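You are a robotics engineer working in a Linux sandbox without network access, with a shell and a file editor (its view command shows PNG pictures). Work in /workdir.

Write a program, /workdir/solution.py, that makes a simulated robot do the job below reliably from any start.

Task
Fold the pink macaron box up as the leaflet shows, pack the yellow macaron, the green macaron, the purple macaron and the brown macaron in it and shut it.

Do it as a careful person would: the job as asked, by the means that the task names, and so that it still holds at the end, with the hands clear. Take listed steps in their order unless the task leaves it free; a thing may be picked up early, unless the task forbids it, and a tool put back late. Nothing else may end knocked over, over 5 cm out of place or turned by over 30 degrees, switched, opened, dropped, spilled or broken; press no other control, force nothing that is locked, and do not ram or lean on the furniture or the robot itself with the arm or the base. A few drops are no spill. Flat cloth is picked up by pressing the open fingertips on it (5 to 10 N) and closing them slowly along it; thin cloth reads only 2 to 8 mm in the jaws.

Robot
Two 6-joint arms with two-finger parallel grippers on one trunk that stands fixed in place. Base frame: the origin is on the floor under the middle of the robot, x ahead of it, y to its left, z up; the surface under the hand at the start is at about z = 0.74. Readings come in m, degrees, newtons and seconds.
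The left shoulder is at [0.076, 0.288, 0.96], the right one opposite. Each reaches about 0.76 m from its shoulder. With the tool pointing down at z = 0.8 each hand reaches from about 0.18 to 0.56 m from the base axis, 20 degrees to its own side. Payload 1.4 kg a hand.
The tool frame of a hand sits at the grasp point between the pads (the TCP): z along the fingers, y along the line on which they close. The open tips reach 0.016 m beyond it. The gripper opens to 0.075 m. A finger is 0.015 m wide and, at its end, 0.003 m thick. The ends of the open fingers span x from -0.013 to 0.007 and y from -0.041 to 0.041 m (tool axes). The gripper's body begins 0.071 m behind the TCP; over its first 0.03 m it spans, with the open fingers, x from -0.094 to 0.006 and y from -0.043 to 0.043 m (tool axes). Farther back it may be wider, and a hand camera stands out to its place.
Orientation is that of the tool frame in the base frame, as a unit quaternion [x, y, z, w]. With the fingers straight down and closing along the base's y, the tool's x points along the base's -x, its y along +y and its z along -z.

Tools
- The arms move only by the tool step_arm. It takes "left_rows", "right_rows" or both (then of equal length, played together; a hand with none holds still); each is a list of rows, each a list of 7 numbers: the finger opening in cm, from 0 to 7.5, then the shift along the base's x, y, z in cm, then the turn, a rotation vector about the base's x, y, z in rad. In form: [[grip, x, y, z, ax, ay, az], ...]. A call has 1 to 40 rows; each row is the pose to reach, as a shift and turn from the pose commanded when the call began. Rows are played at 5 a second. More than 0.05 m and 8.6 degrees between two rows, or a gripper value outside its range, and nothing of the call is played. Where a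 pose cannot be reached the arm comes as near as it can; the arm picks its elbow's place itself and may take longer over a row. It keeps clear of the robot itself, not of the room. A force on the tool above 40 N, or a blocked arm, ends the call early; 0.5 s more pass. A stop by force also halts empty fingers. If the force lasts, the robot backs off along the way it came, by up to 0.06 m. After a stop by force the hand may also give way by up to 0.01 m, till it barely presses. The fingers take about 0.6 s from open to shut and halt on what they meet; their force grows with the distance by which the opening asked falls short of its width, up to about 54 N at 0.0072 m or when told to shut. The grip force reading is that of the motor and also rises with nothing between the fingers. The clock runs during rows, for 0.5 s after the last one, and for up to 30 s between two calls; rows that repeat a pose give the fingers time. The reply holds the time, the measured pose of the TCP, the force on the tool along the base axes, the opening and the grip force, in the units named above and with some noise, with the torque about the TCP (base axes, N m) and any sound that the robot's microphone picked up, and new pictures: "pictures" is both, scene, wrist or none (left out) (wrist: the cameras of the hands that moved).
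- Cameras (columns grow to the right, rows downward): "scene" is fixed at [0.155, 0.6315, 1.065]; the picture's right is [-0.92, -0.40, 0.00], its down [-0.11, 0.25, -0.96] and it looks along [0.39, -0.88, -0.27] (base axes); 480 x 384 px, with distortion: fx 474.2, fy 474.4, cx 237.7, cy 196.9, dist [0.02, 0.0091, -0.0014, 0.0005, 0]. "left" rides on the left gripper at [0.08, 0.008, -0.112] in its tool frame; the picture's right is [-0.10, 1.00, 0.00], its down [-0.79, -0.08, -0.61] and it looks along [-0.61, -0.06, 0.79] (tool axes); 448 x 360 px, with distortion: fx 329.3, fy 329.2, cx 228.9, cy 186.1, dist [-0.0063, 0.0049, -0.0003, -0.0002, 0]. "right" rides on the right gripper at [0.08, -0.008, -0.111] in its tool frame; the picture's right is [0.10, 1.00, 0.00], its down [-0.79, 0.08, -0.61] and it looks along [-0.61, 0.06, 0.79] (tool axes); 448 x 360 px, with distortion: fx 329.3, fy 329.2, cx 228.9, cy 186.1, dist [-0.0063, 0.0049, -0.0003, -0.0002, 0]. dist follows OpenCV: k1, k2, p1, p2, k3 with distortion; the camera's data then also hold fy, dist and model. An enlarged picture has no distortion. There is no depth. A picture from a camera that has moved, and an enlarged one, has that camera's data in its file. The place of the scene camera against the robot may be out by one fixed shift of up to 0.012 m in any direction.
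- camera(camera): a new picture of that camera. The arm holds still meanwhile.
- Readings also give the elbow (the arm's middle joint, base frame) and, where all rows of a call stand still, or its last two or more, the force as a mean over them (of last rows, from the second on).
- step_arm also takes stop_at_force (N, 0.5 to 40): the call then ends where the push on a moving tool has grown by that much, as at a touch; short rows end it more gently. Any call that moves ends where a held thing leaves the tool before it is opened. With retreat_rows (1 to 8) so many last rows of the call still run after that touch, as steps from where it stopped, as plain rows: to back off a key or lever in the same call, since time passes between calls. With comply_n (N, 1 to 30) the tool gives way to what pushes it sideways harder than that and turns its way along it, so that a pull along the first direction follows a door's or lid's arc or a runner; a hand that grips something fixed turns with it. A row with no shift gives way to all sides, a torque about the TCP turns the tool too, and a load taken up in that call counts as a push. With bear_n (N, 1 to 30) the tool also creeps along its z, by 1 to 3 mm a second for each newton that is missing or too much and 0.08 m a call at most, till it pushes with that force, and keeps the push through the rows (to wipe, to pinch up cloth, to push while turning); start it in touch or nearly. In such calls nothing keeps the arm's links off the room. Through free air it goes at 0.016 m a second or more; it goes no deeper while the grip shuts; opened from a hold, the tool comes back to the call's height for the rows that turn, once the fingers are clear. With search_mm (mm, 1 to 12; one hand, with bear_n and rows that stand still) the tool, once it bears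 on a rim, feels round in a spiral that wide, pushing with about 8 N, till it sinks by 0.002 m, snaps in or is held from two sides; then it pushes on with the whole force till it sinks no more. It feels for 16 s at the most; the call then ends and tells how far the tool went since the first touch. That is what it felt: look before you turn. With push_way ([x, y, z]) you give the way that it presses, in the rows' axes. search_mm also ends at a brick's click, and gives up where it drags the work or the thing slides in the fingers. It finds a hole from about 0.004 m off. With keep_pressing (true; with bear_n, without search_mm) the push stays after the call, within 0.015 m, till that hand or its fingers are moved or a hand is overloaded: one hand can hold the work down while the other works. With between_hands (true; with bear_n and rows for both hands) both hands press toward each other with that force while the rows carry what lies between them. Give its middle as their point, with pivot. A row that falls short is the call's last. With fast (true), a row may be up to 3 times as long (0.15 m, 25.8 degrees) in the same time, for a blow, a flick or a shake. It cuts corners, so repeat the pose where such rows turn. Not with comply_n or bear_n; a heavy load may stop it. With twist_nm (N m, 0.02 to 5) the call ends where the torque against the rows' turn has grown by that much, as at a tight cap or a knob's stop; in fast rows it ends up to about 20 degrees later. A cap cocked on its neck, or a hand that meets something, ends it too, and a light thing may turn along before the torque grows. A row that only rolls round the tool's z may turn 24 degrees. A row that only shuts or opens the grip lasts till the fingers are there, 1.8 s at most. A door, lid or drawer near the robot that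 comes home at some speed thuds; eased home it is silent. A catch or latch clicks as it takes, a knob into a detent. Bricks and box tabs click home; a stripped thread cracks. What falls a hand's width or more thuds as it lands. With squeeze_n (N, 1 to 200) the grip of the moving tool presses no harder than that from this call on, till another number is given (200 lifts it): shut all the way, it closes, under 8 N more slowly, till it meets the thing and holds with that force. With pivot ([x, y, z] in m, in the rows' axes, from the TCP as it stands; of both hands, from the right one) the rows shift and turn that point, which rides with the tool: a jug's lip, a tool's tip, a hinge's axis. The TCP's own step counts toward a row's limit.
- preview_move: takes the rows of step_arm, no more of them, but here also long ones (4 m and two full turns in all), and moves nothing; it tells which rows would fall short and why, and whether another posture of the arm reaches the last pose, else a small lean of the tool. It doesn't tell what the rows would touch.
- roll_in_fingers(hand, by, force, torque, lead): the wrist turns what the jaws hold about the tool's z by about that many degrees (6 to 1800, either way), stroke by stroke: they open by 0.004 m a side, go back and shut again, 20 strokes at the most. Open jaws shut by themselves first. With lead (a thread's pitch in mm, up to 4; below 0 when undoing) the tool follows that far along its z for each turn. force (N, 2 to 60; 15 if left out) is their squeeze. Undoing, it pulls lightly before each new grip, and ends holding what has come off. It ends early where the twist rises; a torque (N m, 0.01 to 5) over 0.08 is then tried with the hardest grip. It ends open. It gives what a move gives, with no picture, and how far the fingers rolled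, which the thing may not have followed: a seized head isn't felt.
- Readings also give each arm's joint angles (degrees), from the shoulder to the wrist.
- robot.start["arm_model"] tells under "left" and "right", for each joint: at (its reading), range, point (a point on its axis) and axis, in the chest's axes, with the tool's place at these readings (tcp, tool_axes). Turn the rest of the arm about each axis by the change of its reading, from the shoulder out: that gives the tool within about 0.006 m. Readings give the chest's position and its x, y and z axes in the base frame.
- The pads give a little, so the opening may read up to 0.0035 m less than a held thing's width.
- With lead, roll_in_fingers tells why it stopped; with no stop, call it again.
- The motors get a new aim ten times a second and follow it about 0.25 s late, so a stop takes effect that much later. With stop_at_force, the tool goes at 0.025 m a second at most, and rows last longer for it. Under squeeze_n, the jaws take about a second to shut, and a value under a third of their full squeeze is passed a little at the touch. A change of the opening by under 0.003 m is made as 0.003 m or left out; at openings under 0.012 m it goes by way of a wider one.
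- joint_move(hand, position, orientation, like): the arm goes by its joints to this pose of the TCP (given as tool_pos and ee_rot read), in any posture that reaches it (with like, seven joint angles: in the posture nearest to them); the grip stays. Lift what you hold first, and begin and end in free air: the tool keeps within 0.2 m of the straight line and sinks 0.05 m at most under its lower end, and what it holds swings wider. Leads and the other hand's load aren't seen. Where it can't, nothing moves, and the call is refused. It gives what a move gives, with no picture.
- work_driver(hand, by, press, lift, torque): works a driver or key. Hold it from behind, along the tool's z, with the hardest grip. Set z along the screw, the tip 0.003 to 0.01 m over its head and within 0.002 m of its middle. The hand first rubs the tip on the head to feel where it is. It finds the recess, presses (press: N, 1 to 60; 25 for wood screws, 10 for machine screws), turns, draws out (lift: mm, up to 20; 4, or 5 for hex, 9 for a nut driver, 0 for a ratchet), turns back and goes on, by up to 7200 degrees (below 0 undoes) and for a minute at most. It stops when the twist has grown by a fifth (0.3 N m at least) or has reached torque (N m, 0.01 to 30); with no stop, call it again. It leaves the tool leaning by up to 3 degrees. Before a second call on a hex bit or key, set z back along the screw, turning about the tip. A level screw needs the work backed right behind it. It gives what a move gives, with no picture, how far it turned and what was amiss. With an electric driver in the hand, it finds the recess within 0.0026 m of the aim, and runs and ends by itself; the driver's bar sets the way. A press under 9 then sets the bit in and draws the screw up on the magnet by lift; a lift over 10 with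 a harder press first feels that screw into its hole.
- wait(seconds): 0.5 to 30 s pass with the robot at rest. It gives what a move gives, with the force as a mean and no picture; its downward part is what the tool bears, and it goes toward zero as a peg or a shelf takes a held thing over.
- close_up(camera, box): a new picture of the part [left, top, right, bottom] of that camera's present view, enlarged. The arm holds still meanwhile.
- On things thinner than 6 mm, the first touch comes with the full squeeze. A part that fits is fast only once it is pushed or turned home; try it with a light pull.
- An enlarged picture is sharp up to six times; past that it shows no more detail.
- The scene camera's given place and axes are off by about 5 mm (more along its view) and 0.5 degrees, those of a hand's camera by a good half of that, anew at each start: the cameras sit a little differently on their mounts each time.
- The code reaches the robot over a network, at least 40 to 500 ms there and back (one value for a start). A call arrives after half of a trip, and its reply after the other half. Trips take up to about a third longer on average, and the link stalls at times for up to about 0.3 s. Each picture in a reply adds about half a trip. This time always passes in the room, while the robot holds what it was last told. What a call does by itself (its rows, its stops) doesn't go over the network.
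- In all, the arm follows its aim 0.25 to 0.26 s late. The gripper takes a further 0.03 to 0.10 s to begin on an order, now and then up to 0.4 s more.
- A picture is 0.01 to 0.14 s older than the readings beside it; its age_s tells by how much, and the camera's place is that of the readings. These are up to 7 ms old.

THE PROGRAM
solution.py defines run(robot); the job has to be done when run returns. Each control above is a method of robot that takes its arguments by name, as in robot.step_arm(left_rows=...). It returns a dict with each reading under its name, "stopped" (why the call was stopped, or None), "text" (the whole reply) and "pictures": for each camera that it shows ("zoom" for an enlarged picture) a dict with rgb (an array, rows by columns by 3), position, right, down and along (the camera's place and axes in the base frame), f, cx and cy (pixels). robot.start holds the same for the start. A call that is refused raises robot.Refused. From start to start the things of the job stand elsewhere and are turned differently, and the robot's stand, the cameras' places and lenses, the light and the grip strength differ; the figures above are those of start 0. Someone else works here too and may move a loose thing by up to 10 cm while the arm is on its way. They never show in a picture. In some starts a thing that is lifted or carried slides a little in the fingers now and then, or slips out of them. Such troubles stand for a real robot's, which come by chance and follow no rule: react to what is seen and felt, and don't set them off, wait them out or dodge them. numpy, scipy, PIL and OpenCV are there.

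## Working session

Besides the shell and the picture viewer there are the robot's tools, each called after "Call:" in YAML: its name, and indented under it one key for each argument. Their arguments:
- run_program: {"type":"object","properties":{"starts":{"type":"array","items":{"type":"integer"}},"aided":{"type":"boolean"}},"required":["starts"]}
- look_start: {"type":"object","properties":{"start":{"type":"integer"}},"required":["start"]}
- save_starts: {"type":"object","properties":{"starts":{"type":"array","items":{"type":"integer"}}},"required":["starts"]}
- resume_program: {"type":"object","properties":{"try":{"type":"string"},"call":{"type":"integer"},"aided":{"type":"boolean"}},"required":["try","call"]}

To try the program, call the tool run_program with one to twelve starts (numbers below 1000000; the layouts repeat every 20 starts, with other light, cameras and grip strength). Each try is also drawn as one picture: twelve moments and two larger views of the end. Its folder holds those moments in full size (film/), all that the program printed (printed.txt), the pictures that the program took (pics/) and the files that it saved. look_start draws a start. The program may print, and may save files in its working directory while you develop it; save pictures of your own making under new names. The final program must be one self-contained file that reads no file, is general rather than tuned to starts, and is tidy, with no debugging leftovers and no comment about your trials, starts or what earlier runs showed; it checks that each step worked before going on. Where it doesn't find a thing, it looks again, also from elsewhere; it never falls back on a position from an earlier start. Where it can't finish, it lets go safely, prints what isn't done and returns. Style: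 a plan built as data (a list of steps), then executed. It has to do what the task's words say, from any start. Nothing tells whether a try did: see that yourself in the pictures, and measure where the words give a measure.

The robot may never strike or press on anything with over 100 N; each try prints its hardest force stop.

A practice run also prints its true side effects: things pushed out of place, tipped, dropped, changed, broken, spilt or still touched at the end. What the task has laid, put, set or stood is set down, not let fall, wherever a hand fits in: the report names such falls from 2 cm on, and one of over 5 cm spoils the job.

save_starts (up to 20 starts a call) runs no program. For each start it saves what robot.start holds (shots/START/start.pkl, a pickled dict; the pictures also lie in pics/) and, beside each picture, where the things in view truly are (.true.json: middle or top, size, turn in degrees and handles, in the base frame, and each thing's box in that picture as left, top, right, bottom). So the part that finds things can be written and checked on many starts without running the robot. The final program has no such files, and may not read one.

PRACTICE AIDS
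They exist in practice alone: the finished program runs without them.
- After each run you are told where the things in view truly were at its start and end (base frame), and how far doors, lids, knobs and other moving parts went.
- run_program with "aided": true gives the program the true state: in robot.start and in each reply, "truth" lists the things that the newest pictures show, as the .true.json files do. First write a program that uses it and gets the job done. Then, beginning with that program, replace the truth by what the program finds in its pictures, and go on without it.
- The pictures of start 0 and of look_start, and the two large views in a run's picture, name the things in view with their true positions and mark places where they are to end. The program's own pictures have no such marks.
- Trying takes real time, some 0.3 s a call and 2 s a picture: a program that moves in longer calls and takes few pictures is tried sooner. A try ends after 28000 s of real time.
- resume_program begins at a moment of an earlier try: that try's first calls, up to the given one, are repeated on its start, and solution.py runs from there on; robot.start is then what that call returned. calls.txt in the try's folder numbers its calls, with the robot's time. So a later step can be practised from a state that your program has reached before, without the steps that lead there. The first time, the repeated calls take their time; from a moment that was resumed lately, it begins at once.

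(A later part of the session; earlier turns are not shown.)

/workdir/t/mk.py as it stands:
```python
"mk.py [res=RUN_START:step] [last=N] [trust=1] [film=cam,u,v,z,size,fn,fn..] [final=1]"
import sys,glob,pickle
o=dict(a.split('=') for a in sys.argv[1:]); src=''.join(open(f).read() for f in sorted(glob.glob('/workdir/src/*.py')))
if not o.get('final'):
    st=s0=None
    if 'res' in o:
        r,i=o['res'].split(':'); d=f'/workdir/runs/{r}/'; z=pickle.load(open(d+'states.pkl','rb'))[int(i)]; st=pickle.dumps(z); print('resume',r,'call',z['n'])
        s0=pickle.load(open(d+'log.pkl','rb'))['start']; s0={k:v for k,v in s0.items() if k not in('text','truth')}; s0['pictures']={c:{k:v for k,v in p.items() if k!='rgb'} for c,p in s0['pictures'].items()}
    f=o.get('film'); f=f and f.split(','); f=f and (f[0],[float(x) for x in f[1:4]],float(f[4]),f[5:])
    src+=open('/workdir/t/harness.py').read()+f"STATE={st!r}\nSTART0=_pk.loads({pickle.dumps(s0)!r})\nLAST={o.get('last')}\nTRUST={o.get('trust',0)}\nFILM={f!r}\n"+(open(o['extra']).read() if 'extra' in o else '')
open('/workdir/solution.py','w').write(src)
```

View /tmp/g.png

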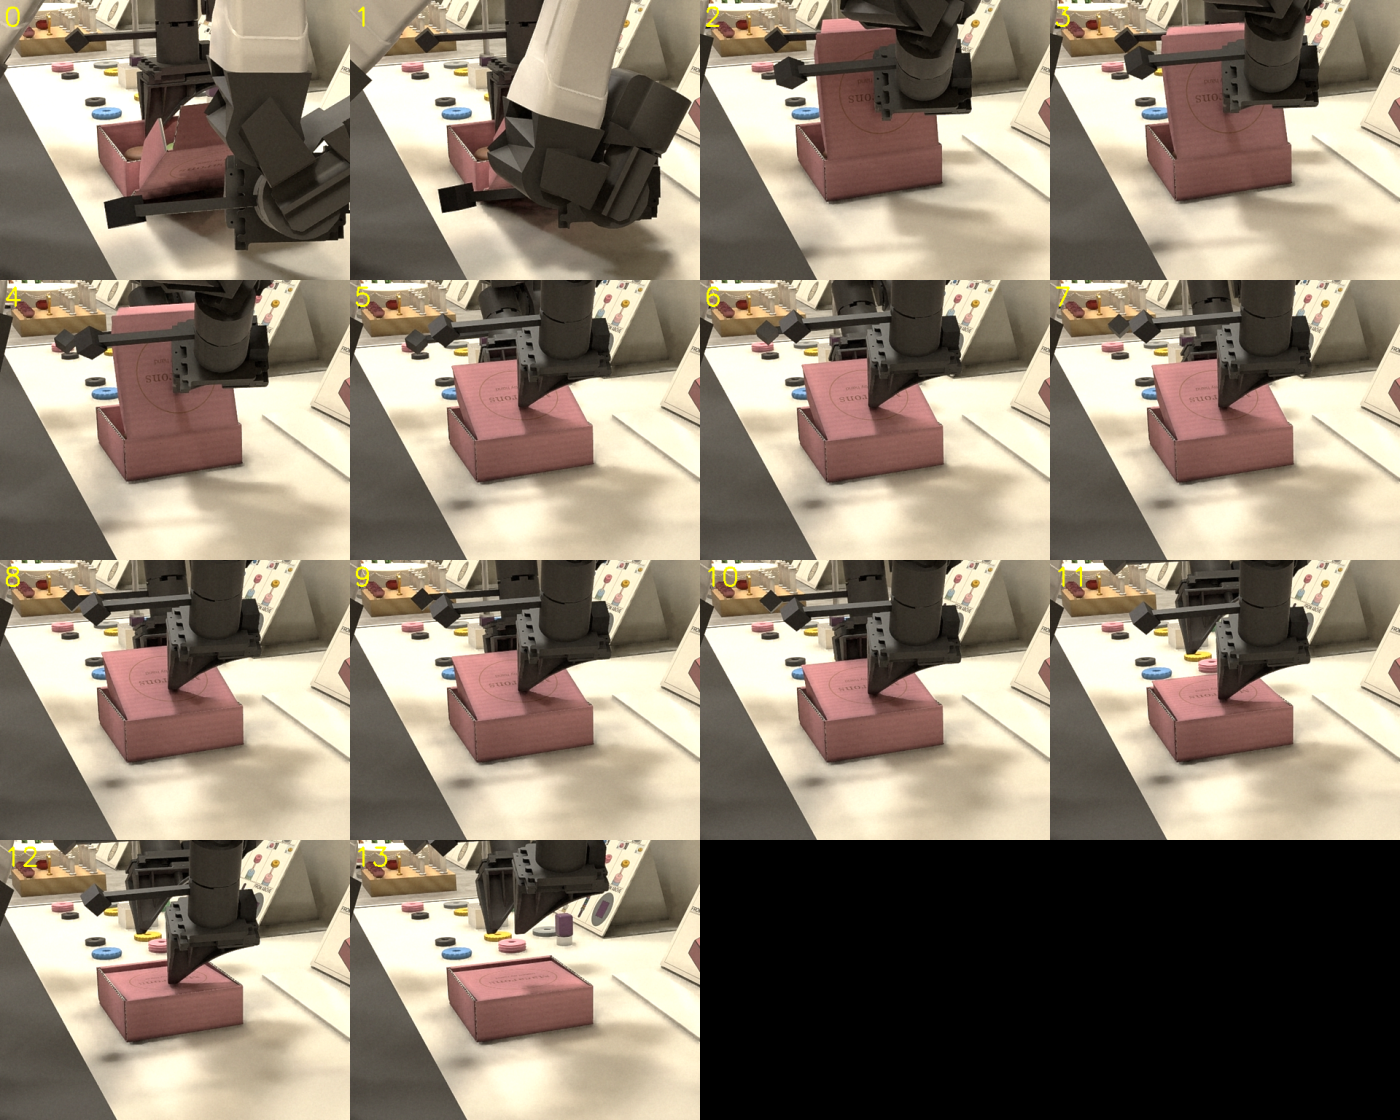

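```bash
cd /workdir/t; python3 mk.py
```

```text
(no output)
```

Call:
run_program:
  starts: [40,42,43,47,48,49]
  aided: true

```text
start 40: the program ran to its end; ended at 609 s after 307 calls; force stops 1, the hardest at 40 N; side effects: mac box is still touched; picture: runs/076_start40/film.png
truly, at the start (base frame, m): pink macaron box middle [0.342, -0.053, 0.741], turned -162.0 degrees; macaron middle [0.543, 0.091, 0.757], turned 91.0 degrees; pink macaron box inside top [0.343, -0.055, 0.743], turned -162.0 degrees; macaron middle [0.544, 0.011, 0.757], turned 131.0 degrees; macaron middle [0.544, -0.069, 0.757], turned 171.0 degrees; macaron middle [0.545, -0.149, 0.757], turned -149.0 degrees; pink macaron box inner wall middle [0.295, 0.094, 0.741], turned to 0.0 degrees (shut 90.0, open 0.0); pink macaron box wall top middle [0.303, 0.069, 0.741], turned to -0.0 degrees (shut 90.0, open 0.0); pink macaron box front wall middle [0.312, 0.043, 0.741], turned to -0.0 degrees (shut 90.0, open 0.0); pink macaron box left front ear middle [0.402, 0.073, 0.741], turned to -0.0 degrees (shut 90.0, open 0.0); pink macaron box right front ear middle [0.22, 0.015, 0.741], turned to -0.0 degrees (shut 90.0, open 0.0); pink macaron box left side middle [0.434, -0.024, 0.741], turned to -0.0 degrees (shut 90.0, open 0.0); pink macaron box right back ear middle [0.282, -0.178, 0.741], turned to 0.0 degrees (shut 90.0, open 0.0); pink macaron box back wall middle [0.373, -0.149, 0.741], turned to -0.0 degrees (shut 90.0, open 0.0); pink macaron box right side middle [0.251, -0.083, 0.741], turned to -0.0 degrees (shut 90.0, open 0.0); pink macaron box right lid wing middle [0.322, -0.269, 0.741], turned to 0.0 degrees (shut 90.0, open 0.0)
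truly, at the end (base frame, m): pink macaron box middle [0.366, 0.025, 0.741], turned 178.0 degrees; macaron middle [0.543, 0.091, 0.757], turned 91.0 degrees; pink macaron box inside top [0.366, 0.023, 0.743], turned 178.0 degrees; macaron middle [0.544, 0.011, 0.757], turned 131.0 degrees; macaron middle [0.544, -0.069, 0.757], turned 171.0 degrees; macaron middle [0.545, -0.149, 0.757], turned -149.0 degrees; pink macaron box front wall middle [0.368, 0.102, 0.766], turned to 89.5 degrees (shut 90.0, open 0.0); pink macaron box inner wall middle [0.368, 0.095, 0.767], turned to 98.7 degrees (shut 90.0, open 0.0); pink macaron box wall top middle [0.368, 0.098, 0.79], turned to 80.3 degrees (shut 90.0, open 0.0); pink macaron box right back ear middle [0.317, -0.056, 0.766], turned to 69.9 degrees (shut 90.0, open 0.0); pink macaron box right side middle [0.294, 0.027, 0.766], turned to 89.0 degrees (shut 90.0, open 0.0); pink macaron box back wall middle [0.363, -0.076, 0.741], turned to 0.1 degrees (shut 90.0, open 0.0); pink macaron box left back ear middle [0.41, -0.059, 0.766], turned to 69.6 degrees (shut 90.0, open 0.0); pink macaron box left side middle [0.438, 0.023, 0.766], turned to 88.7 degrees (shut 90.0, open 0.0); pink macaron box lid middle [0.36, -0.171, 0.742], turned to -0.1 degrees (shut 90.0, open 0.0); pink macaron box right lid wing middle [0.275, -0.172, 0.742], turned to 0.3 degrees (shut 90.0, open 0.0)
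truly, parts that move: pink macaron box inner wall turns from 90 (shut) to 0 (open) degrees: 0 at the start, -3.5 to 110.6 on the way, 98.7 at the end; pink macaron box wall top turns from 90 (shut) to 0 (open) degrees: -0 at the start, -0 to 96.9 on the way, 80.3 at the end; pink macaron box front wall turns from 90 (shut) to 0 (open) degrees: -0 at the start, -0.1 to 90.5 on the way, 89.5 at the end; pink macaron box left front ear turns from 90 (shut) to 0 (open) degrees: -0 at the start, -58.6 to 166 on the way, 89.6 at the end; pink macaron box right front ear turns from 90 (shut) to 0 (open) degrees: -0 at the start, -70 to 166.5 on the way, 89.6 at the end; pink macaron box left side turns from 90 (shut) to 0 (open) degrees: -0 at the start, -0 to 155.8 on the way, 88.7 at the end; pink macaron box right back ear turns from 90 (shut) to 0 (open) degrees: 0 at the start, -70 to 167.5 on the way, 69.9 at the end; pink macaron box back wall turns from 90 (shut) to 0 (open) degrees: -0 at the start, -0 to 0.3 on the way, 0.1 at the end
roll the inner wall into its slots: the move was stopped: stopped in row 3 (right hand): the force on the tool passed its limit at 40 N (the readings are from after the stop); the commanded pose is now the measured one
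FAILED 11 roll the inner wall into its slots
11x2 | x=366 y=22 yaw=-2 inn=36 rid=56 fro=49 ffe=88 nfe=88 far=87 nbe=70 nea=88 fbe=70

start 42: the program ran to its end; ended at 149 s after 97 calls; force stops 1, the hardest at 40 N; side effects: mac box is still touched; mac box left side is still touched; picture: runs/076_start42/film.png
truly, at the start (base frame, m): pink macaron box middle [0.332, -0.008, 0.741], turned -173.0 degrees; macaron middle [0.535, 0.101, 0.757], turned 91.0 degrees; pink macaron box inside top [0.332, -0.009, 0.743], turned -173.0 degrees; macaron middle [0.537, 0.021, 0.757], turned 131.0 degrees; macaron middle [0.538, -0.059, 0.757], turned 171.0 degrees; macaron middle [0.54, -0.139, 0.757], turned -149.0 degrees; pink macaron box back wall middle [0.343, -0.108, 0.741], turned to -0.0 degrees (shut 90.0, open 0.0); pink macaron box inner wall middle [0.314, 0.146, 0.741], turned to 0.0 degrees (shut 90.0, open 0.0); pink macaron box right back ear middle [0.249, -0.118, 0.741], turned to 0.0 degrees (shut 90.0, open 0.0); pink macaron box wall top middle [0.317, 0.12, 0.741], turned to -0.0 degrees (shut 90.0, open 0.0); pink macaron box left front ear middle [0.415, 0.105, 0.741], turned to -0.0 degrees (shut 90.0, open 0.0); pink macaron box front wall middle [0.32, 0.092, 0.741], turned to -0.0 degrees (shut 90.0, open 0.0); pink macaron box right side middle [0.237, -0.019, 0.741], turned to -0.0 degrees (shut 90.0, open 0.0); pink macaron box lid middle [0.355, -0.203, 0.741], turned to 0.0 degrees (shut 90.0, open 0.0); pink macaron box right lid wing middle [0.27, -0.216, 0.741], turned to 0.0 degrees (shut 90.0, open 0.0); pink macaron box left back ear middle [0.438, -0.096, 0.741], turned to 0.0 degrees (shut 90.0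, open 0.0)
truly, at the end (base frame, m): pink macaron box middle [0.335, 0.016, 0.742], turned 179.0 degrees; macaron middle [0.535, 0.101, 0.757], turned 91.0 degrees; pink macaron box inside top [0.335, 0.014, 0.743], turned 179.0 degrees; macaron middle [0.537, 0.021, 0.757], turned 131.0 degrees; macaron middle [0.538, -0.059, 0.757], turned 171.0 degrees; macaron middle [0.54, -0.139, 0.757], turned -149.0 degrees; pink macaron box left side middle [0.431, 0.014, 0.742], turned to 1.3 degrees (shut 90.0, open 0.0); pink macaron box front wall middle [0.337, 0.117, 0.742], turned to 0.4 degrees (shut 90.0, open 0.0); pink macaron box left back ear middle [0.429, -0.086, 0.742], turned to 0.1 degrees (shut 90.0, open 0.0); pink macaron box wall top middle [0.338, 0.144, 0.742], turned to -0.0 degrees (shut 90.0, open 0.0); pink macaron box right side middle [0.24, 0.018, 0.742], turned to 0.1 degrees (shut 90.0, open 0.0); pink macaron box right front ear middle [0.242, 0.12, 0.742], turned to 0.0 degrees (shut 90.0, open 0.0); pink macaron box back wall middle [0.333, -0.085, 0.742], turned to -0.0 degrees (shut 90.0, open 0.0); pink macaron box inner wall middle [0.338, 0.171, 0.742], turned to -0.0 degrees (shut 90.0, open 0.0); long plate middle [0.537, -0.019, 0.743], turned -89.0 degrees; pink macaron box left front ear middle [0.433, 0.117, 0.742], turned to 0.0 degrees (shut 90.0, open 0.0)
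truly, parts that move: pink macaron box back wall turns from 90 (shut) to 0 (open) degrees: -0 at the start, -0 to -0 on the way, -0 at the end; pink macaron box inner wall turns from 90 (shut) to 0 (open) degrees: 0 at the start, 0 to 0 on the way, -0 at the end; pink macaron box right back ear turns from 90 (shut) to 0 (open) degrees: 0 at the start, 0 to 0 on the way, 0 at the end; pink macaron box wall top turns from 90 (shut) to 0 (open) degrees: -0 at the start, -0 to -0 on the way, -0 at the end; pink macaron box left front ear turns from 90 (shut) to 0 (open) degrees: -0 at the start, -0 to -0 on the way, 0 at the end; pink macaron box front wall turns from 90 (shut) to 0 (open) degrees: -0 at the start, -0 to 0.4 on the way, 0.4 at the end; pink macaron box right side turns from 90 (shut) to 0 (open) degrees: -0 at the start, -0 to 0.1 on the way, 0.1 at the end; pink macaron box lid turns from 90 (shut) to 0 (open) degrees: 0 at the start, 0 to 0 on the way, -0 at the end
fold the far side up: the move was stopped: stopped in row 19 (left hand): the force on the tool passed its limit at 40 N (the readings are from after the stop); the commanded pose is now the measured one
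FAILED 1 fold the far side up
 | x=339 y=16

start 43: the program ran to its end; ended at 635 s after 290 calls; force stops 0; side effects: mac box is still touched; picture: runs/076_start43/film.png
truly, at the start (base frame, m): pink macaron box middle [0.322, 0.075, 0.741], turned 157.0 degrees; macaron middle [0.539, 0.169, 0.757], turned 90.0 degrees; pink macaron box inside top [0.321, 0.073, 0.743], turned 157.0 degrees; macaron middle [0.539, 0.089, 0.757], turned 130.0 degrees; macaron middle [0.538, 0.009, 0.757], turned 170.0 degrees; macaron middle [0.538, -0.071, 0.757], turned -150.0 degrees; pink macaron box back wall middle [0.282, -0.018, 0.741], turned to -0.0 degrees (shut 90.0, open 0.0); pink macaron box lid middle [0.244, -0.106, 0.741], turned to -0.0 degrees (shut 90.0, open 0.0); pink macaron box left back ear middle [0.37, -0.055, 0.741], turned to 0.0 degrees (shut 90.0, open 0.0); pink macaron box inner wall middle [0.383, 0.217, 0.741], turned to 0.0 degrees (shut 90.0, open 0.0); pink macaron box wall top middle [0.372, 0.192, 0.741], turned to -0.0 degrees (shut 90.0, open 0.0); pink macaron box left lid wing middle [0.322, -0.142, 0.741], turned to 0.0 degrees (shut 90.0, open 0.0); pink macaron box right back ear middle [0.195, 0.02, 0.741], turned to 0.0 degrees (shut 90.0, open 0.0); pink macaron box front wall middle [0.361, 0.167, 0.741], turned to -0.0 degrees (shut 90.0, open 0.0); pink macaron box right front ear middle [0.274, 0.206, 0.741], turned to -0.0 degrees (shut 90.0, open 0.0); pink macaron box lid flap middle [0.209, -0.189, 0.741], turned to 0.0 degrees (shut 90.0, open 0.0)
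truly, at the end (base frame, m): pink macaron box middle [0.363, 0.018, 0.741], turned -179.0 degrees; macaron middle [0.539, 0.169, 0.757], turned 90.0 degrees; pink macaron box inside top [0.364, 0.016, 0.743], turned -179.0 degrees; macaron middle [0.539, 0.089, 0.757], turned 130.0 degrees; macaron middle [0.538, 0.009, 0.757], turned 170.0 degrees; macaron middle [0.538, -0.071, 0.757], turned -150.0 degrees; pink macaron box right back ear middle [0.321, -0.056, 0.765], turned to 89.7 degrees (shut 90.0, open 0.0); pink macaron box right side middle [0.292, 0.017, 0.766], turned to 90.8 degrees (shut 90.0, open 0.0); pink macaron box back wall middle [0.365, -0.083, 0.742], turned to 0.3 degrees (shut 90.0, open 0.0); pink macaron box left back ear middle [0.413, -0.057, 0.768], turned to 84.0 degrees (shut 90.0, open 0.0); pink macaron box inner wall middle [0.361, 0.142, 0.793], turned to 9.2 degrees (shut 90.0, open 0.0); pink macaron box left side middle [0.438, 0.019, 0.765], turned to 83.1 degrees (shut 90.0, open 0.0); pink macaron box right front ear middle [0.32, 0.09, 0.765], turned to 90.8 degrees (shut 90.0, open 0.0); pink macaron box wall top middle [0.361, 0.139, 0.766], turned to 48.7 degrees (shut 90.0, open 0.0); pink macaron box left front ear middle [0.408, 0.092, 0.769], turned to 90.3 degrees (shut 90.0, open 0.0); pink macaron box front wall middle [0.362, 0.116, 0.752], turned to 25.8 degrees (shut 90.0, open 0.0)
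truly, parts that move: pink macaron box back wall turns from 90 (shut) to 0 (open) degrees: -0 at the start, -0 to 0.3 on the way, 0.3 at the end; pink macaron box lid turns from 90 (shut) to 0 (open) degrees: -0 at the start, -0.1 to -0 on the way, -0.1 at the end; pink macaron box left back ear turns from 90 (shut) to 0 (open) degrees: 0 at the start, -23.8 to 167.3 on the way, 84 at the end; pink macaron box inner wall turns from 90 (shut) to 0 (open) degrees: 0 at the start, -3.5 to 25.9 on the way, 9.2 at the end; pink macaron box wall top turns from 90 (shut) to 0 (open) degrees: -0 at the start, -0 to 92.4 on the way, 48.7 at the end; pink macaron box left lid wing turns from 90 (shut) to 0 (open) degrees: 0 at the start, 0 to 0.2 on the way, 0.2 at the end; pink macaron box right back ear turns from 90 (shut) to 0 (open) degrees: 0 at the start, -73.8 to 167.2 on the way, 89.7 at the end; pink macaron box front wall turns from 90 (shut) to 0 (open) degrees: -0 at the start, -0.1 to 90.6 on the way, 25.8 at the end
FAILED 9 set the far side upright
9x2 | x=363 y=18 yaw=1 fbe=84 inn=9 rid=49 nbe=90 fro=26 nfe=91 nea=91 ffe=90 far=83

start 47: the program ran to its end; ended at 548 s after 295 calls; force stops 0; side effects: mac box is still touched; picture: runs/076_start47/film.png
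truly, at the start (base frame, m): pink macaron box middle [0.323, 0.026, 0.741], turned -178.0 degrees; macaron middle [0.492, 0.042, 0.757], turned 86.0 degrees; pink macaron box inside top [0.323, 0.024, 0.743], turned -178.0 degrees; macaron middle [0.487, -0.038, 0.757], turned 126.0 degrees; macaron middle [0.481, -0.118, 0.757], turned 166.0 degrees; macaron middle [0.475, -0.198, 0.757], turned -154.0 degrees; pink macaron box lid middle [0.329, -0.17, 0.741], turned to 0.0 degrees (shut 90.0, open 0.0); pink macaron box front wall middle [0.32, 0.127, 0.741], turned to -0.0 degrees (shut 90.0, open 0.0); pink macaron box left lid wing middle [0.414, -0.171, 0.741], turned to 0.0 degrees (shut 90.0, open 0.0); pink macaron box wall top middle [0.319, 0.154, 0.741], turned to -0.0 degrees (shut 90.0, open 0.0); pink macaron box lid flap middle [0.331, -0.261, 0.741], turned to 0.0 degrees (shut 90.0, open 0.0); pink macaron box inner wall middle [0.318, 0.181, 0.741], turned to 0.0 degrees (shut 90.0, open 0.0); pink macaron box left front ear middle [0.415, 0.131, 0.741], turned to -0.0 degrees (shut 90.0, open 0.0); pink macaron box left side middle [0.418, 0.029, 0.741], turned to -0.0 degrees (shut 90.0, open 0.0); pink macaron box right front ear middle [0.224, 0.126, 0.741], turned to -0.0 degrees (shut 90.0, open 0.0); pink macaron box right lid wing middle [0.243, -0.176, 0.741], turned to 0.0 degrees (shut 90.0, open 0.0)
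truly, at the end (base frame, m): pink macaron box middle [0.319, 0.015, 0.741], turned 179.0 degrees; macaron middle [0.496, 0.043, 0.757], turned 92.0 degrees; pink macaron box inside top [0.319, 0.014, 0.743], turned 179.0 degrees; macaron middle [0.498, -0.037, 0.757], turned 131.0 degrees; macaron middle [0.499, -0.117, 0.757], turned 171.0 degrees; macaron middle [0.5, -0.196, 0.757], turned -149.0 degrees; pink macaron box right front ear middle [0.231, 0.112, 0.766], turned to -38.3 degrees (shut 90.0, open 0.0); pink macaron box right back ear middle [0.274, -0.057, 0.765], turned to 91.2 degrees (shut 90.0, open 0.0); pink macaron box right side middle [0.248, 0.016, 0.766], turned to 90.3 degrees (shut 90.0, open 0.0); pink macaron box back wall middle [0.318, -0.085, 0.741], turned to 0.2 degrees (shut 90.0, open 0.0); pink macaron box left back ear middle [0.364, -0.06, 0.766], turned to 86.9 degrees (shut 90.0, open 0.0); pink macaron box left side middle [0.391, 0.014, 0.766], turned to 88.4 degrees (shut 90.0, open 0.0); pink macaron box front wall middle [0.32, 0.116, 0.742], turned to 0.0 degrees (shut 90.0, open 0.0); pink macaron box wall top middle [0.321, 0.143, 0.742], turned to -0.0 degrees (shut 90.0, open 0.0); pink macaron box inner wall middle [0.321, 0.171, 0.742], turned to -0.0 degrees (shut 90.0, open 0.0); pink macaron box left front ear middle [0.363, 0.088, 0.766], turned to 89.9 degrees (shut 90.0, open 0.0)
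truly, parts that move: pink macaron box lid turns from 90 (shut) to 0 (open) degrees: 0 at the start, -0.1 to 0 on the way, -0 at the end; pink macaron box front wall turns from 90 (shut) to 0 (open) degrees: -0 at the start, -0 to -0 on the way, 0 at the end; pink macaron box left lid wing turns from 90 (shut) to 0 (open) degrees: 0 at the start, 0 to 0.5 on the way, 0.4 at the end; pink macaron box wall top turns from 90 (shut) to 0 (open) degrees: -0 at the start, -0 to -0 on the way, -0 at the end; pink macaron box lid flap turns from 90 (shut) to 0 (open) degrees: 0 at the start, 0 to 0.2 on the way, 0.2 at the end; pink macaron box inner wall turns from 90 (shut) to 0 (open) degrees: 0 at the start, 0 to 0 on the way, -0 at the end; pink macaron box left front ear turns from 90 (shut) to 0 (open) degrees: -0 at the start, -70.7 to 166.3 on the way, 89.9 at the end; pink macaron box left side turns from 90 (shut) to 0 (open) degrees: -0 at the start, -0 to 158.8 on the way, 88.4 at the end
fold the near front ear in: a pose was out of reach
FAILED 6 fold the near front ear in
 | x=319 y=15 yaw=-1 ffe=90 far=88 nfe=-38 nea=90 nbe=91 fbe=87

start 48: the program ran to its end; ended at 854 s after 411 calls; force stops 0; side effects: mac box is still touched; picture: runs/076_start48/film.png
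truly, at the start (base frame, m): pink macaron box middle [0.381, 0.069, 0.741], turned 146.0 degrees; macaron middle [0.595, 0.12, 0.757], turned 90.0 degrees; pink macaron box inside top [0.38, 0.067, 0.743], turned 146.0 degrees; macaron middle [0.595, 0.04, 0.757], turned 130.0 degrees; macaron middle [0.595, -0.04, 0.757], turned 170.0 degrees; macaron middle [0.595, -0.12, 0.757], turned -150.0 degrees; pink macaron box lid middle [0.27, -0.093, 0.741], turned to -0.0 degrees (shut 90.0, open 0.0); pink macaron box left lid wing middle [0.339, -0.144, 0.741], turned to 0.0 degrees (shut 90.0, open 0.0); pink macaron box back wall middle [0.324, -0.014, 0.741], turned to -0.0 degrees (shut 90.0, open 0.0); pink macaron box left back ear middle [0.403, -0.068, 0.741], turned to 0.0 degrees (shut 90.0, open 0.0); pink macaron box lid flap middle [0.219, -0.168, 0.741], turned to 0.0 degrees (shut 90.0, open 0.0); pink macaron box right lid wing middle [0.198, -0.048, 0.741], turned to 0.0 degrees (shut 90.0, open 0.0); pink macaron box right back ear middle [0.245, 0.04, 0.741], turned to 0.0 degrees (shut 90.0, open 0.0); pink macaron box right side middle [0.302, 0.123, 0.741], turned to -0.0 degrees (shut 90.0, open 0.0); pink macaron box right front ear middle [0.359, 0.207, 0.741], turned to -0.0 degrees (shut 90.0, open 0.0); pink macaron box left side middle [0.46, 0.015, 0.741], turned to -0.0 degrees (shut 90.0, open 0.0)
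truly, at the end (base frame, m): pink macaron box middle [0.356, 0.031, 0.741], turned 177.0 degrees; macaron middle [0.595, 0.12, 0.757], turned 90.0 degrees; pink macaron box inside top [0.356, 0.029, 0.743], turned 177.0 degrees; macaron middle [0.595, 0.04, 0.757], turned 130.0 degrees; macaron middle [0.595, -0.04, 0.757], turned 170.0 degrees; macaron middle [0.595, -0.12, 0.757], turned -150.0 degrees; pink macaron box right back ear middle [0.307, -0.043, 0.765], turned to 83.1 degrees (shut 90.0, open 0.0); pink macaron box right side middle [0.285, 0.035, 0.766], turned to 91.6 degrees (shut 90.0, open 0.0); pink macaron box back wall middle [0.35, -0.07, 0.743], turned to 4.3 degrees (shut 90.0, open 0.0); pink macaron box left back ear middle [0.396, -0.047, 0.765], turned to 85.9 degrees (shut 90.0, open 0.0); pink macaron box inner wall middle [0.361, 0.117, 0.798], turned to 71.0 degrees (shut 90.0, open 0.0); pink macaron box left side middle [0.427, 0.026, 0.766], turned to 90.5 degrees (shut 90.0, open 0.0); pink macaron box wall top middle [0.362, 0.137, 0.783], turned to 26.8 degrees (shut 90.0, open 0.0); pink macaron box right front ear middle [0.318, 0.107, 0.765], turned to 88.5 degrees (shut 90.0, open 0.0); pink macaron box front wall middle [0.361, 0.122, 0.761], turned to 52.2 degrees (shut 90.0, open 0.0); pink macaron box left front ear middle [0.402, 0.102, 0.765], turned to 88.3 degrees (shut 90.0, open 0.0)
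truly, parts that move: pink macaron box lid turns from 90 (shut) to 0 (open) degrees: -0 at the start, -0.1 to -0 on the way, 0 at the end; pink macaron box left lid wing turns from 90 (shut) to 0 (open) degrees: 0 at the start, 0 to 0.7 on the way, 0.5 at the end; pink macaron box back wall turns from 90 (shut) to 0 (open) degrees: -0 at the start, -0 to 25.9 on the way, 4.3 at the end; pink macaron box left back ear turns from 90 (shut) to 0 (open) degrees: 0 at the start, -76.8 to 167.3 on the way, 85.9 at the end; pink macaron box lid flap turns from 90 (shut) to 0 (open) degrees: 0 at the start, 0 to 0.2 on the way, 0.1 at the end; pink macaron box right lid wing turns from 90 (shut) to 0 (open) degrees: 0 at the start, 0 to 0.1 on the way, 0.1 at the end; pink macaron box right back ear turns from 90 (shut) to 0 (open) degrees: 0 at the start, -78 to 167.8 on the way, 83.1 at the end; pink macaron box right side turns from 90 (shut) to 0 (open) degrees: -0 at the start, -0 to 160.9 on the way, 91.6 at the end
FAILED 11 roll the inner wall into its slots
1x3 11x4 | x=356 y=31 yaw=-3 fw~1 bac=4 fbe=86 nbe=83 nea=92 nfe=88 far=90 fro=52 rid=27 inn=71 ffe=88

start 49: the program ran to its end; ended at 625 s after 326 calls; force stops 0; side effects: mac box is still touched; picture: runs/076_start49/film.png
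truly, at the start (base frame, m): pink macaron box middle [0.317, -0.06, 0.741], turned 179.0 degrees; macaron middle [0.495, 0.09, 0.757], turned 90.0 degrees; pink macaron box inside top [0.317, -0.062, 0.743], turned 179.0 degrees; macaron middle [0.495, 0.01, 0.757], turned 130.0 degrees; macaron middle [0.495, -0.07, 0.757], turned 170.0 degrees; macaron middle [0.496, -0.15, 0.757], turned -150.0 degrees; pink macaron box inner wall middle [0.319, 0.095, 0.741], turned to -0.0 degrees (shut 90.0, open 0.0); pink macaron box wall top middle [0.319, 0.068, 0.741], turned to -0.0 degrees (shut 90.0, open 0.0); pink macaron box back wall middle [0.316, -0.161, 0.741], turned to -0.0 degrees (shut 90.0, open 0.0); pink macaron box front wall middle [0.318, 0.041, 0.741], turned to -0.0 degrees (shut 90.0, open 0.0); pink macaron box left back ear middle [0.411, -0.161, 0.741], turned to 0.0 degrees (shut 90.0, open 0.0); pink macaron box lid middle [0.315, -0.256, 0.741], turned to -0.0 degrees (shut 90.0, open 0.0); pink macaron box left lid wing middle [0.4, -0.26, 0.741], turned to 0.0 degrees (shut 90.0, open 0.0); pink macaron box right front ear middle [0.223, 0.044, 0.741], turned to -0.0 degrees (shut 90.0, open 0.0); pink macaron box left front ear middle [0.414, 0.041, 0.741], turned to -0.0 degrees (shut 90.0, open 0.0); pink macaron box right back ear middle [0.221, -0.159, 0.741], turned to 0.0 degrees (shut 90.0, open 0.0)
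truly, at the end (base frame, m): pink macaron box middle [0.334, 0.017, 0.741], turned -178.0 degrees; macaron middle [0.497, 0.091, 0.757], turned 93.0 degrees; pink macaron box inside top [0.334, 0.015, 0.743], turned -178.0 degrees; macaron middle [0.501, 0.011, 0.757], turned 133.0 degrees; macaron middle [0.504, -0.068, 0.757], turned 173.0 degrees; macaron middle [0.507, -0.148, 0.757], turned -148.0 degrees; pink macaron box right back ear middle [0.292, -0.057, 0.765], turned to 91.0 degrees (shut 90.0, open 0.0); pink macaron box right side middle [0.263, 0.015, 0.766], turned to 90.1 degrees (shut 90.0, open 0.0); pink macaron box back wall middle [0.338, -0.084, 0.742], turned to 0.3 degrees (shut 90.0, open 0.0); pink macaron box left back ear middle [0.384, -0.057, 0.768], turned to 84.8 degrees (shut 90.0, open 0.0); pink macaron box inner wall middle [0.331, 0.14, 0.793], turned to 1.4 degrees (shut 90.0, open 0.0); pink macaron box left side middle [0.409, 0.019, 0.765], turned to 83.4 degrees (shut 90.0, open 0.0); pink macaron box right front ear middle [0.29, 0.089, 0.765], turned to 88.7 degrees (shut 90.0, open 0.0); pink macaron box wall top middle [0.331, 0.137, 0.766], turned to 57.5 degrees (shut 90.0, open 0.0); pink macaron box left front ear middle [0.377, 0.092, 0.769], turned to 89.8 degrees (shut 90.0, open 0.0); pink macaron box front wall middle [0.331, 0.115, 0.752], turned to 25.9 degrees (shut 90.0, open 0.0)
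truly, parts that move: pink macaron box inner wall turns from 90 (shut) to 0 (open) degrees: -0 at the start, -4.5 to 15.2 on the way, 1.4 at the end; pink macaron box wall top turns from 90 (shut) to 0 (open) degrees: -0 at the start, -0 to 109.9 on the way, 57.5 at the end; pink macaron box back wall turns from 90 (shut) to 0 (open) degrees: -0 at the start, -0 to 0.3 on the way, 0.3 at the end; pink macaron box front wall turns from 90 (shut) to 0 (open) degrees: -0 at the start, -0.1 to 90.6 on the way, 25.9 at the end; pink macaron box left back ear turns from 90 (shut) to 0 (open) degrees: 0 at the start, -28.1 to 167 on the way, 84.8 at the end; pink macaron box lid turns from 90 (shut) to 0 (open) degrees: -0 at the start, -0.1 to -0 on the way, 0 at the end; pink macaron box left lid wing turns from 90 (shut) to 0 (open) degrees: 0 at the start, 0 to 0.2 on the way, 0.2 at the end; pink macaron box right front ear turns from 90 (shut) to 0 (open) degrees: -0 at the start, -77.4 to 166 on the way, 88.7 at the end
FAILED 9 set the far side upright
9x2 | x=334 y=17 yaw=2 inn=1 rid=58 fro=26 fbe=85 nfe=89 ffe=90 nbe=91 nea=90 far=83
```

```bash
cd /workdir/t; for s in 40 42 43 47 48 49; do echo "#### $s"; grep -h "OBS\|==\|try [2-9]\|!" ../runs/076_start$s/log.txt | cut -c1-150 | sed 's/ fold the / /; s/ [0-9]*s$//' | paste -sd'|' | sed 's/|\([0-9]* ==\)/\n\1/g' | cut -c1-420; done
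```

```text
#### 40
0 == 0 find the blank and the macarons t=0
44 == 1 far side up t=62|68 OBS 0 419 0.92 x=346(351) y=15(12) yaw=3(3)|78 OBS 1 150 0.89 x=348(352) y=13(11) yaw=3(3)|110 OBS 2 159 0.85 x=342(346) y=11(9) yaw=0(0) far=87(86) ffe=-30(-33) fbe=-31(-33)
110 == 2 near side up t=184|145 OBS 3 236 0.86 x=344(349) y=12(10) yaw=2(2) nfe=-34(-34) nbe=-32(-34)
145 == 3 near back ear in t=246|156 OBS 4 206 0.78 x=346(349) y=9(10) yaw=2(2) nbe=87(89)
156 == 4 far back ear in t=274|167 OBS 5 207 0.76 x=344(349) y=10(10) yaw=2(2) ffe=-29(-32) fbe=88(89)
167 == 5 far front ear in t=302|178 OBS 6 204 0.96 x=344(349) y=14(11) yaw=2(2) ffe=-34(-32)|189 OBS 7 212 0.91 x=342(348) y=14(11) yaw=3(3) ffe=91(88)
189 == 6 near front ear in t=352|200 OBS 8 208 0.91 x=343(348) y=16(11) yaw=3(3) nfe=91(89)
200 == 7 raise the front wall t=380|228 OBS 9 193 0.89 x=340(347) y=13(11) yaw=3(2) rid=38(35) inn=-7(1)
228 == 8 crease the top of the front wall t=439|239 OBS 10 221 0.70 x=340(347) y=12(11) yaw=2(2) rid=72(49) inn=-7(8)
239 == 9 set the far side upright t=468|245 OBS 11 293 0.85 x=341(347) y=15(11) yaw=2(2) ffe=90(88) fro=25(26) rid=62(49) inn=-2(8)
245 == 10 set the near side upright t=482
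245 == 11 roll the inner wall into its slots t=482|250    ! stopped in row 5 (left hand): the held thing left the tool; the commanded pose is now the measured one|263 OBS 12 118 0.68 x=336(344) y=47(51) yaw=4(4) fbe=88(66) nea=86(90) nbe=87(57) fro=41(50) rid=57(56) inn=30(36)|263 -- try 2|287 OBS 13 316 0.69 x=362(366) y=17(17) yaw=-2(-1) ffe=90(88) fbe=88(70) nbe=86(70) fro=45(49) rid=61(56) inn=33(36)|297 OBS 14 1
#### 42
0 == 0 find the blank and the macarons t=0
44 == 1 far side up t=58|69 OBS 0 434 0.95 x=348(338) y=21(19) yaw=2(0)|81 OBS 1 149 0.95 x=348(339) y=19(16) yaw=2(0)|97    ! stopped in row 19 (left hand): the force on the tool passed its limit at 40 N (the readings are from after the stop); the commanded pose is no
#### 43
0 == 0 find the blank and the macarons t=0
44 == 1 far side up t=73|71 OBS 0 405 0.95 x=357(360) y=21(20) yaw=-3(-3)|81 OBS 1 142 0.92 x=357(361) y=19(17) yaw=-3(-3)|117 OBS 2 152 0.81 x=348(352) y=18(17) yaw=-8(-8) far=83(82) ffe=-10(-9) fbe=-8(-9)
117 == 2 near side up t=222|144 OBS 3 395 0.91 x=357(360) y=18(18) yaw=-1(-1)|154 OBS 4 152 0.83 x=359(362) y=15(15) yaw=-1(-1)|187 OBS 5 215 0.90 x=361(365) y=18(16) yaw=2(1) nfe=-39(-37) nbe=-35(-37)
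187 == 3 near back ear in t=364|198 OBS 6 195 0.80 x=361(365) y=16(16) yaw=2(1) nbe=86(90)
198 == 4 far back ear in t=394|209 OBS 7 210 0.79 x=361(365) y=15(16) yaw=2(1) fbe=89(90) nbe=89(90)
209 == 5 far front ear in t=425|220 OBS 8 190 0.91 x=361(365) y=17(16) yaw=2(1)|231 OBS 9 211 0.95 x=361(364) y=17(16) yaw=2(1) ffe=92(90) fbe=89(84)
231 == 6 near front ear in t=480|242 OBS 10 200 0.94 x=361(364) y=18(17) yaw=2(1) fbe=89(84) nfe=93(91)
242 == 7 raise the front wall t=512|267 OBS 11 230 0.96 x=359(364) y=16(17) yaw=2(1) fbe=89(84) fro=30(27) inn=-8(1)
267 == 8 crease the top of the front wall t=573|278 OBS 12 243 0.73 x=358(364) y=15(18) yaw=2(1) fbe=89(84) fro=31(26) rid=71(49) inn=-8(9)
278 == 9 set the far side upright t=605|284 OBS 13 283 0.84 x=360(364) y=18(18) yaw=1(1) far=84(83) fbe=89(84) fro=25(26) rid=65(49) inn=-4(9)|284 -- try 2|290 OBS 14 287 0.85 x=360(363) y=18(18) yaw=1(1) far=84(83) fbe=89(84) rid=60(49) inn=0(9)
#### 47
0 == 0 find the blank and the macarons t=0
44 == 1 far side up t=63|71 OBS 0 422 0.95 x=303(303) y=21(16) yaw=0(0)|81 OBS 1 157 0.94 x=304(304) y=18(13) yaw=0(0)|111 OBS 2 166 0.90 x=300(301) y=17(11) yaw=-2(-2) ffe=-30(-34) fbe=-32(-34)
111 == 2 near side up t=190|138 OBS 3 461 0.91 x=353(353) y=20(14) yaw=1(1) ffe=-34(-34)|150 OBS 4 169 0.92 x=353(354) y=16(9) yaw=1(1)|183 OBS 5 237 0.88 x=355(355) y=16(10) yaw=1(1) nfe=-40(-38) nbe=-36(-38)
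183 == 3 near back ear in t=319|205 OBS 6 551 0.87 x=323(323) y=19(14) yaw=-1(-1)|215 OBS 7 224 0.88 x=325(324) y=15(10) yaw=-1(-1)|226 OBS 8 222 0.84 x=325(324) y=14(10) yaw=-1(-1) nbe=88(91)
226 == 4 far back ear in t=405|250 OBS 9 519 0.86 x=318(318) y=22(18) yaw=-1(-1) fbe=-31(-34) nbe=86(91)|260 OBS 10 218 0.84 x=319(320) y=18(14) yaw=-1(-1) nbe=88(91)|271 OBS 11 214 0.81 x=319(320) y=17(14) yaw=-1(-1) fbe=88(89)
271 == 5 far front ear in t=492|282 OBS 12 210 0.97 x=319(319) y=22(15) yaw=-1(-1)|293 OBS 13 212 0.93 x=318(319) y=21(15) yaw=-1(-1) ffe=92(90)
293 == 6 near front ear in t=543|295    ! left hand out of reach, approached as far as the arm can: row 8 (row 8: the arm would meet the robot's body; short by 0.014 m and 0.0 degrees
#### 48
0 == 0 find the blank and the macarons t=0
44 == 1 far side up t=69|71 OBS 0 424 0.94 x=362(356) y=30(29) yaw=-5(-6)|81 OBS 1 135 0.88 x=362(356) y=30(27) yaw=-5(-6)|115 OBS 2 128 0.84 x=356(350) y=29(26) yaw=-9(-10) far=0(1)|115 -- try 2|141 OBS 3 397 0.91 x=358(352) y=17(15) yaw=0(-1)|151 OBS 4 129 0.83 x=359(352) y=16(14) yaw=-0(-1)|184 OBS 5 124 0.79 x=351(345) y=16(14) yaw=-4(-5) far=30(21)|184 -- try 3|206 OBS 6 151 0.76 x=351(344) y=16(14) yaw=-4(-5) f
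206 == 2 near side up t=379|244 OBS 7 222 0.86 x=353(346) y=16(14) yaw=-3(-4) ffe=-36(-38) nfe=-43(-40) nbe=-38(-40)
244 == 3 near back ear in t=453|255 OBS 8 201 0.77 x=354(346) y=13(14) yaw=-3(-4)
255 == 4 far back ear in t=483|266 OBS 9 206 0.76 x=352(346) y=13(14) yaw=-3(-4) ffe=-33(-37) fbe=88(88)
266 == 5 far front ear in t=513|277 OBS 10 205 0.92 x=352(346) y=16(15) yaw=-3(-4) ffe=-38(-37)|288 OBS 11 198 0.84 x=351(346) y=15(15) yaw=-3(-4) ffe=90(88) fbe=88(85)
288 == 6 near front ear in t=566|299 OBS 12 221 0.90 x=352(346) y=18(16) yaw=-3(-4) fbe=88(85) nfe=90(88)
299 == 7 raise the front wall t=595|326 OBS 13 233 0.97 x=349(346) y=17(17) yaw=-3(-5) fbe=88(85) fro=31(27) rid=23(27) inn=1(4)
326 == 8 crease the top of the front wall t=658|337 OBS 14 255 0.83 x=350(346) y=17(18) yaw=-3(-5) fbe=88(85) fro=31(26) rid=57(51) inn=6(6)
337 == 9 set the far side upright t=688|343 OBS 15 288 0.83 x=351(346) y=19(18) yaw=-4(-5) fbe=88(85) fro=26(26) rid=58(51) inn=2(6)
343 == 10 set the near side upright t=704
343 == 11 roll the inner wall into its slots t=704|360 OBS 16 167 0.83 x=357(356) y=27(34) yaw=-1(-2) far=86(91) ffe=84(88) fbe=90(86) nbe=94(87) fro=25(40) rid=57(15) inn=70(71)|360 -- try 2|377 OBS 17 181 0.65 x=358(356) y=27(31) yaw=-1(-3) far=89(91) ffe=84(88) fbe=91(86) nbe=91(84) fro=44(52) rid=54(27) inn=19(71)|377 -- try 3|394 OBS 18 169 0.71 x=357(356) y=24(31) yaw=-2(-3) ffe=84(88) fbe=92(86) nbe=92(83) fro
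#### 49
0 == 0 find the blank and the macarons t=0
44 == 1 far side up t=61|70 OBS 0 405 0.92 x=320(318) y=11(9) yaw=0(1)|81 OBS 1 135 0.92 x=321(318) y=7(5) yaw=0(1)|113 OBS 2 154 0.90 x=315(314) y=4(3) yaw=-2(-2) far=83(83) ffe=-10(-11) fbe=-10(-11)
113 == 2 near side up t=188|140 OBS 3 428 0.92 x=352(349) y=20(19) yaw=3(3)|151 OBS 4 147 0.88 x=353(350) y=16(15) yaw=2(3)|185 OBS 5 216 0.87 x=354(352) y=17(15) yaw=4(4) nfe=-39(-38) nbe=-36(-38)
185 == 3 near back ear in t=315|210 OBS 6 540 0.89 x=337(335) y=20(19) yaw=1(2)|221 OBS 7 207 0.87 x=337(335) y=17(16) yaw=1(2)|232 OBS 8 197 0.83 x=338(335) y=15(16) yaw=1(2) nbe=87(91)
232 == 4 far back ear in t=405|243 OBS 9 196 0.76 x=336(335) y=14(15) yaw=1(2) nbe=90(91)
243 == 5 far front ear in t=433|253 OBS 10 199 0.90 x=336(335) y=18(16) yaw=1(2)|264 OBS 11 212 0.93 x=336(334) y=18(16) yaw=1(2) ffe=92(90)
264 == 6 near front ear in t=482|275 OBS 12 202 0.89 x=337(334) y=19(17) yaw=1(2) nfe=90(89)
275 == 7 raise the front wall t=510|303 OBS 13 234 0.96 x=335(334) y=18(17) yaw=1(2) fro=30(27) rid=24(28)
303 == 8 crease the top of the front wall t=569|314 OBS 14 178 0.87 x=336(334) y=17(17) yaw=1(2) fro=32(26) rid=48(58)
314 == 9 set the far side upright t=598|320 OBS 15 238 0.89 x=336(334) y=18(17) yaw=1(2) far=84(83) fro=26(26) rid=48(58) inn=14(1)|320 -- try 2|326 OBS 16 243 0.90 x=336(334) y=18(17) yaw=1(2) far=84(83) rid=47(58) inn=15(1)
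```

```bash
cd /workdir/t; ./lg 076_start42 | sed -n '/ pin /,$p' | cut -c1-130; ./lg 076_start48 | sed -n '/^81 OBS/,/^115 OBS/p' | cut -c1-130
```

```text
74 pin l aim [-8 24 25] off [-1.6 0.2 -1.8] felt [1 0 -1] w0.0 g41 T0.7
75 touch l aim [-8 24 7.5] off [-1.3 1.3 -2.2] felt [-1 1 0] w0.0 g41 T0.5
76 touch l aim [-8 24 5.5] off [-1.7 1.1 -0.5] felt [1 0 -1] w0.0 g41 T0.6
77 touch l aim [-8 24 4.3] off [-1.6 0.6 0.6] felt [1 0 -3] w0.0 g41 T1.2
78 touch l aim [-8 24 3.1] off [-2 -1.8 1.4] felt [3 -2 -6] w0.0 g41 T1.5
79 touch l aim [-8 24 1.9] off [-1.8 -2.6 2.3] felt [1 -2 -6] w0.0 g41 T2.1
80 pin l aim [-8 24 4.2] off [-2.1 -5.4 2.9] felt [-1 1 -19] ff [0 0 -26] w0.0 g41 T6.9
81 OBS 1 149 0.95 x=348(339) y=19(16) yaw=2(0) 0s
82 reach_table r aim [126.5 -32 25 ] off [-0.9 -0.4 1 ] felt [0 -1 -0] w74.8 g0 T0.6
83 touch r aim [124.5 -32 5.5] off [-1 -0.7 -0.7] felt [-0 0 -1] w74.8 g0 T1.0
84 touch r aim [124.5 -32 3.5] off [-0.8 -1.2 -0.3] felt [1 1 -1] w74.8 g0 T0.7
85 touch r aim [124.5 -32 2.3] off [-0.9 -1.2 0.7] felt [1 0 -1] w74.8 g0 T0.8
86 touch r aim [124.5 -32 1.1] off [-0.8 -0 -0.9] felt [6 2 -0] w74.8 g0 T-0.6
87 touch r aim [124.5 -32 -0.1] off [-0.8 -0.3 0.1] felt [0 -0 -2] w74.8 g0 T1.2
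88 touch r aim [124.5 -32 -1.3] off [-1.4 0.1 0.8] felt [0 0 -4] w74.8 g0 T2.5
89 pry r aim [124.5 -32 1.5] off [-0.5 -0.1 -0.5] felt [-3 -1 1] w74.8 g0 T-0.1
90 pry r aim [121.5 -32 1.8] off [2.8 -1 -1 ] felt [-6 -3 3] w74.8 g0 T0.6
91 pry r aim [118.5 -32 2.2] off [1.6 -0.6 -0.1] felt [-7 -2 4] w74.8 g1 T0.4
92 pry r aim [118.5 -32 1.9] off [5.8 0.1 -0.3] felt [-7 -2 1] ff [-1.5 0 0 ] w75.1 g1 T1.4
93 pry r aim [118.5 -32 2.6] off [0.8 -1.6 -1.5] felt [-0 0 2] ff [-1.5 0 0 ] w75.1 g0 T-0.7
94 pry r aim [118.5 -32 2.5] off [2 -2 -1.3] felt [-4 0 3] ff [-3 0 0] w75.1 g1 T-0.5
95 pry r aim [118.5 -32 -0.5] off [-2.1 -2.4 -0.3] felt [3 2 -3] ff [-3 0 0] w75.1 g0 T1.1
96 pry r aim [118.5 -32 -0.5] off [1.9 -3.5 1.2] felt [-11 2 -14] ff [-16 0 -3] w75.1 g1 T8.8
96 pry l aim [-8.1 26 4.2] off [-1.4 -4.7 3.6] felt [5 2 -18] ff [7.2 0 -29 ] w0.0 g41 T5.5
97 ! stopped in row 19 (left hand): the force on the tool passed its limit at 40 N (the readings are from after the stop); the com
97 pry r aim [114.6 -34.7 1.2] off [0 0 0] felt [4 3 -1] w74.8 g0 T-0.7
97 END x=339 y=16
81 OBS 1 135 0.88 x=362(356) y=30(27) yaw=-5(-6) 0s
82 reach_table r aim [126.5 -32 25 ] off [0.6 0.6 0.4] felt [1 0 -1] w74.9 g0 T0.8
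83 touch r aim [124.5 -32 5.5] off [-1.2 1.4 0.1] felt [1 0 -1] w74.9 g0 T0.8
84 touch r aim [124.5 -32 3.5] off [-1.3 0.6 -0.4] felt [2 1 -1] w74.9 g0 T0.6
85 touch r aim [124.5 -32 2.3] off [-1.1 -0.3 -0.5] felt [4 2 -1] w74.9 g0 T-0.3
86 touch r aim [124.5 -32 1.1] off [-1.4 -0.7 -0.5] felt [2 0 -0] w74.9 g0 T0.1
87 touch r aim [124.5 -32 -0.1] off [-1 -0.7 0.4] felt [0 -0 -1] w74.9 g0 T0.8
88 touch r aim [124.5 -32 -1.3] off [-1.2 -0.9 1 ] felt [-2 -1 -3] w74.9 g0 T2.2
89 pry r aim [124.5 -32 1.7] off [-0.7 -0.1 0.8] felt [1 1 2] w74.9 g0 T-1.2
90 pry r aim [124.5 -32 1.3] off [-0.8 -0.2 0.8] felt [0 -0 -0] w74.9 g0 T0.0
91 pry r aim [121.5 -32 1.1] off [0 -0.1 -0.2] felt [-6 -3 2] w74.9 g0 T0.8
92 pry r aim [121.5 -32 1.6] off [-1.1 -0.5 0.8] felt [-6 -2 3] w74.9 g0 T0.2
93 pry r aim [118.5 -32 1.2] off [0.6 -1 -0.4] felt [-6 -3 2] w74.9 g0 T0.7
94 pry r aim [118.5 -32 1.8] off [0.8 -1.2 -0.1] felt [1 1 3] w74.9 g0 T-1.4
95 pry r aim [118.5 -32 1.8] off [4.3 0.4 0.9] felt [-5 -2 1] ff [-1.5 0 0 ] w74.9 g0 T0.6
96 pry r aim [118.5 -32 2 ] off [4.9 0.9 1.6] felt [-7 -2 0] ff [-3 0 0] w74.9 g0 T1.4
97 pry r aim [118.5 -32 -0.8] off [-2.6 -2.9 -0.1] felt [3 4 -5] ff [-3 0 0] w74.9 g0 T2.1
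98 pry r aim [118.5 -32 -0.3] off [1.4 -1.6 1.1] felt [-9 3 -9] ff [-16 0 -3] w74.9 g0 T6.0
98 pry l aim [-8.1 24.2 5.7] off [-2.7 -3.5 2.4] felt [5 -2 -23] ff [7.2 0 -29 ] w0.0 g40 T7.3
99 pry r aim [110.8 -32 26.1] off [4.2 -8.5 -11.8] felt [-14 -0 4] ff [-13.4 0 -4.8] w74.9 g1 T0.6
100 pry r aim [128.5 -32 3.7] off [-2.3 1.7 0.3] felt [0 1 -1] w74.9 g0 T0.7
100 pry l aim [-8.1 24.2 5.7] off [-10.1 -4.7 0.9] felt [2 0 -25] ff [0 0 -29] w0.0 g39 T8.9
101 fold_side r aim [123.5 -32 2.2] off [-1.1 -0.2 -1.2] felt [-7 -3 2] w74.9 g0 T1.0
102 fold_side r aim [117 -32 2.2] off [-0.1 0.7 -0.7] felt [-6 -1 1] ff [-4.8 0 0 ] w74.9 g0 T1.2
103 fold_side r aim [96.8 -32 29.1] off [-19.1 -2.6 -3.8] felt [-6 -2 2] ff [-6.4 0 1 ] w74.9 g0 T0.7
104 track r aim [82.8 -32 37.6] off [-13.8 -0.8 -2.4] felt [-6 -2 2] ff [-4.8 0 1.3] w74.9 g0 T0.5
105 track r aim [80.7 -31.4 41.1] off [-20.1 -5.4 -6.1] felt [-2 -0 3] ff [-5 0 -0.4] w74.9 g0 T-0.4
106 track r aim [75.1 -27.5 41.6] off [-16.2 -3.6 -6.6] felt [-4 -3 3] ff [-4.5 0 -2.1] w74.9 g0 T0.2
107 track r aim [63.8 -28.2 36.8] off [-15.2 -5.7 -7.3] felt [-5 -3 3] ff [-3.9 0 -3.5] w74.9 g0 T0.3
108 track r aim [57.1 -26.7 31.9] off [-20.2 -10.9 -9.7] felt [-2 0 1] ff [-4.2 0 -5.7] w74.9 g0 T0.3
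109 track r aim [57.6 -22.2 29 ] off [-21.5 -11.9 -12.6] felt [1 1 -2] ff [-3.6 0 -7.1] w74.9 g0 T0.2
110 track r aim [57.4 -20.5 25.6] off [-20 -11.7 -13.1] felt [3 2 -1] ff [-2.7 0 -7.5] w74.9 g0 T-0.4
111 track r aim [56.1 -20.3 24.4] off [-15.4 -9.9 -12.8] felt [-3 -1 1] ff [-2.5 0 -7.6] w74.9 g0 T0.4
112 fold_side r aim [83.5 -32 79.7] off [0.5 0.4 0.5] felt [1 -1 1] w74.9 g0 T-0.9
115 OBS 2 128 0.84 x=356(350) y=29(26) yaw=-9(-10) far=0(1) 0s
```

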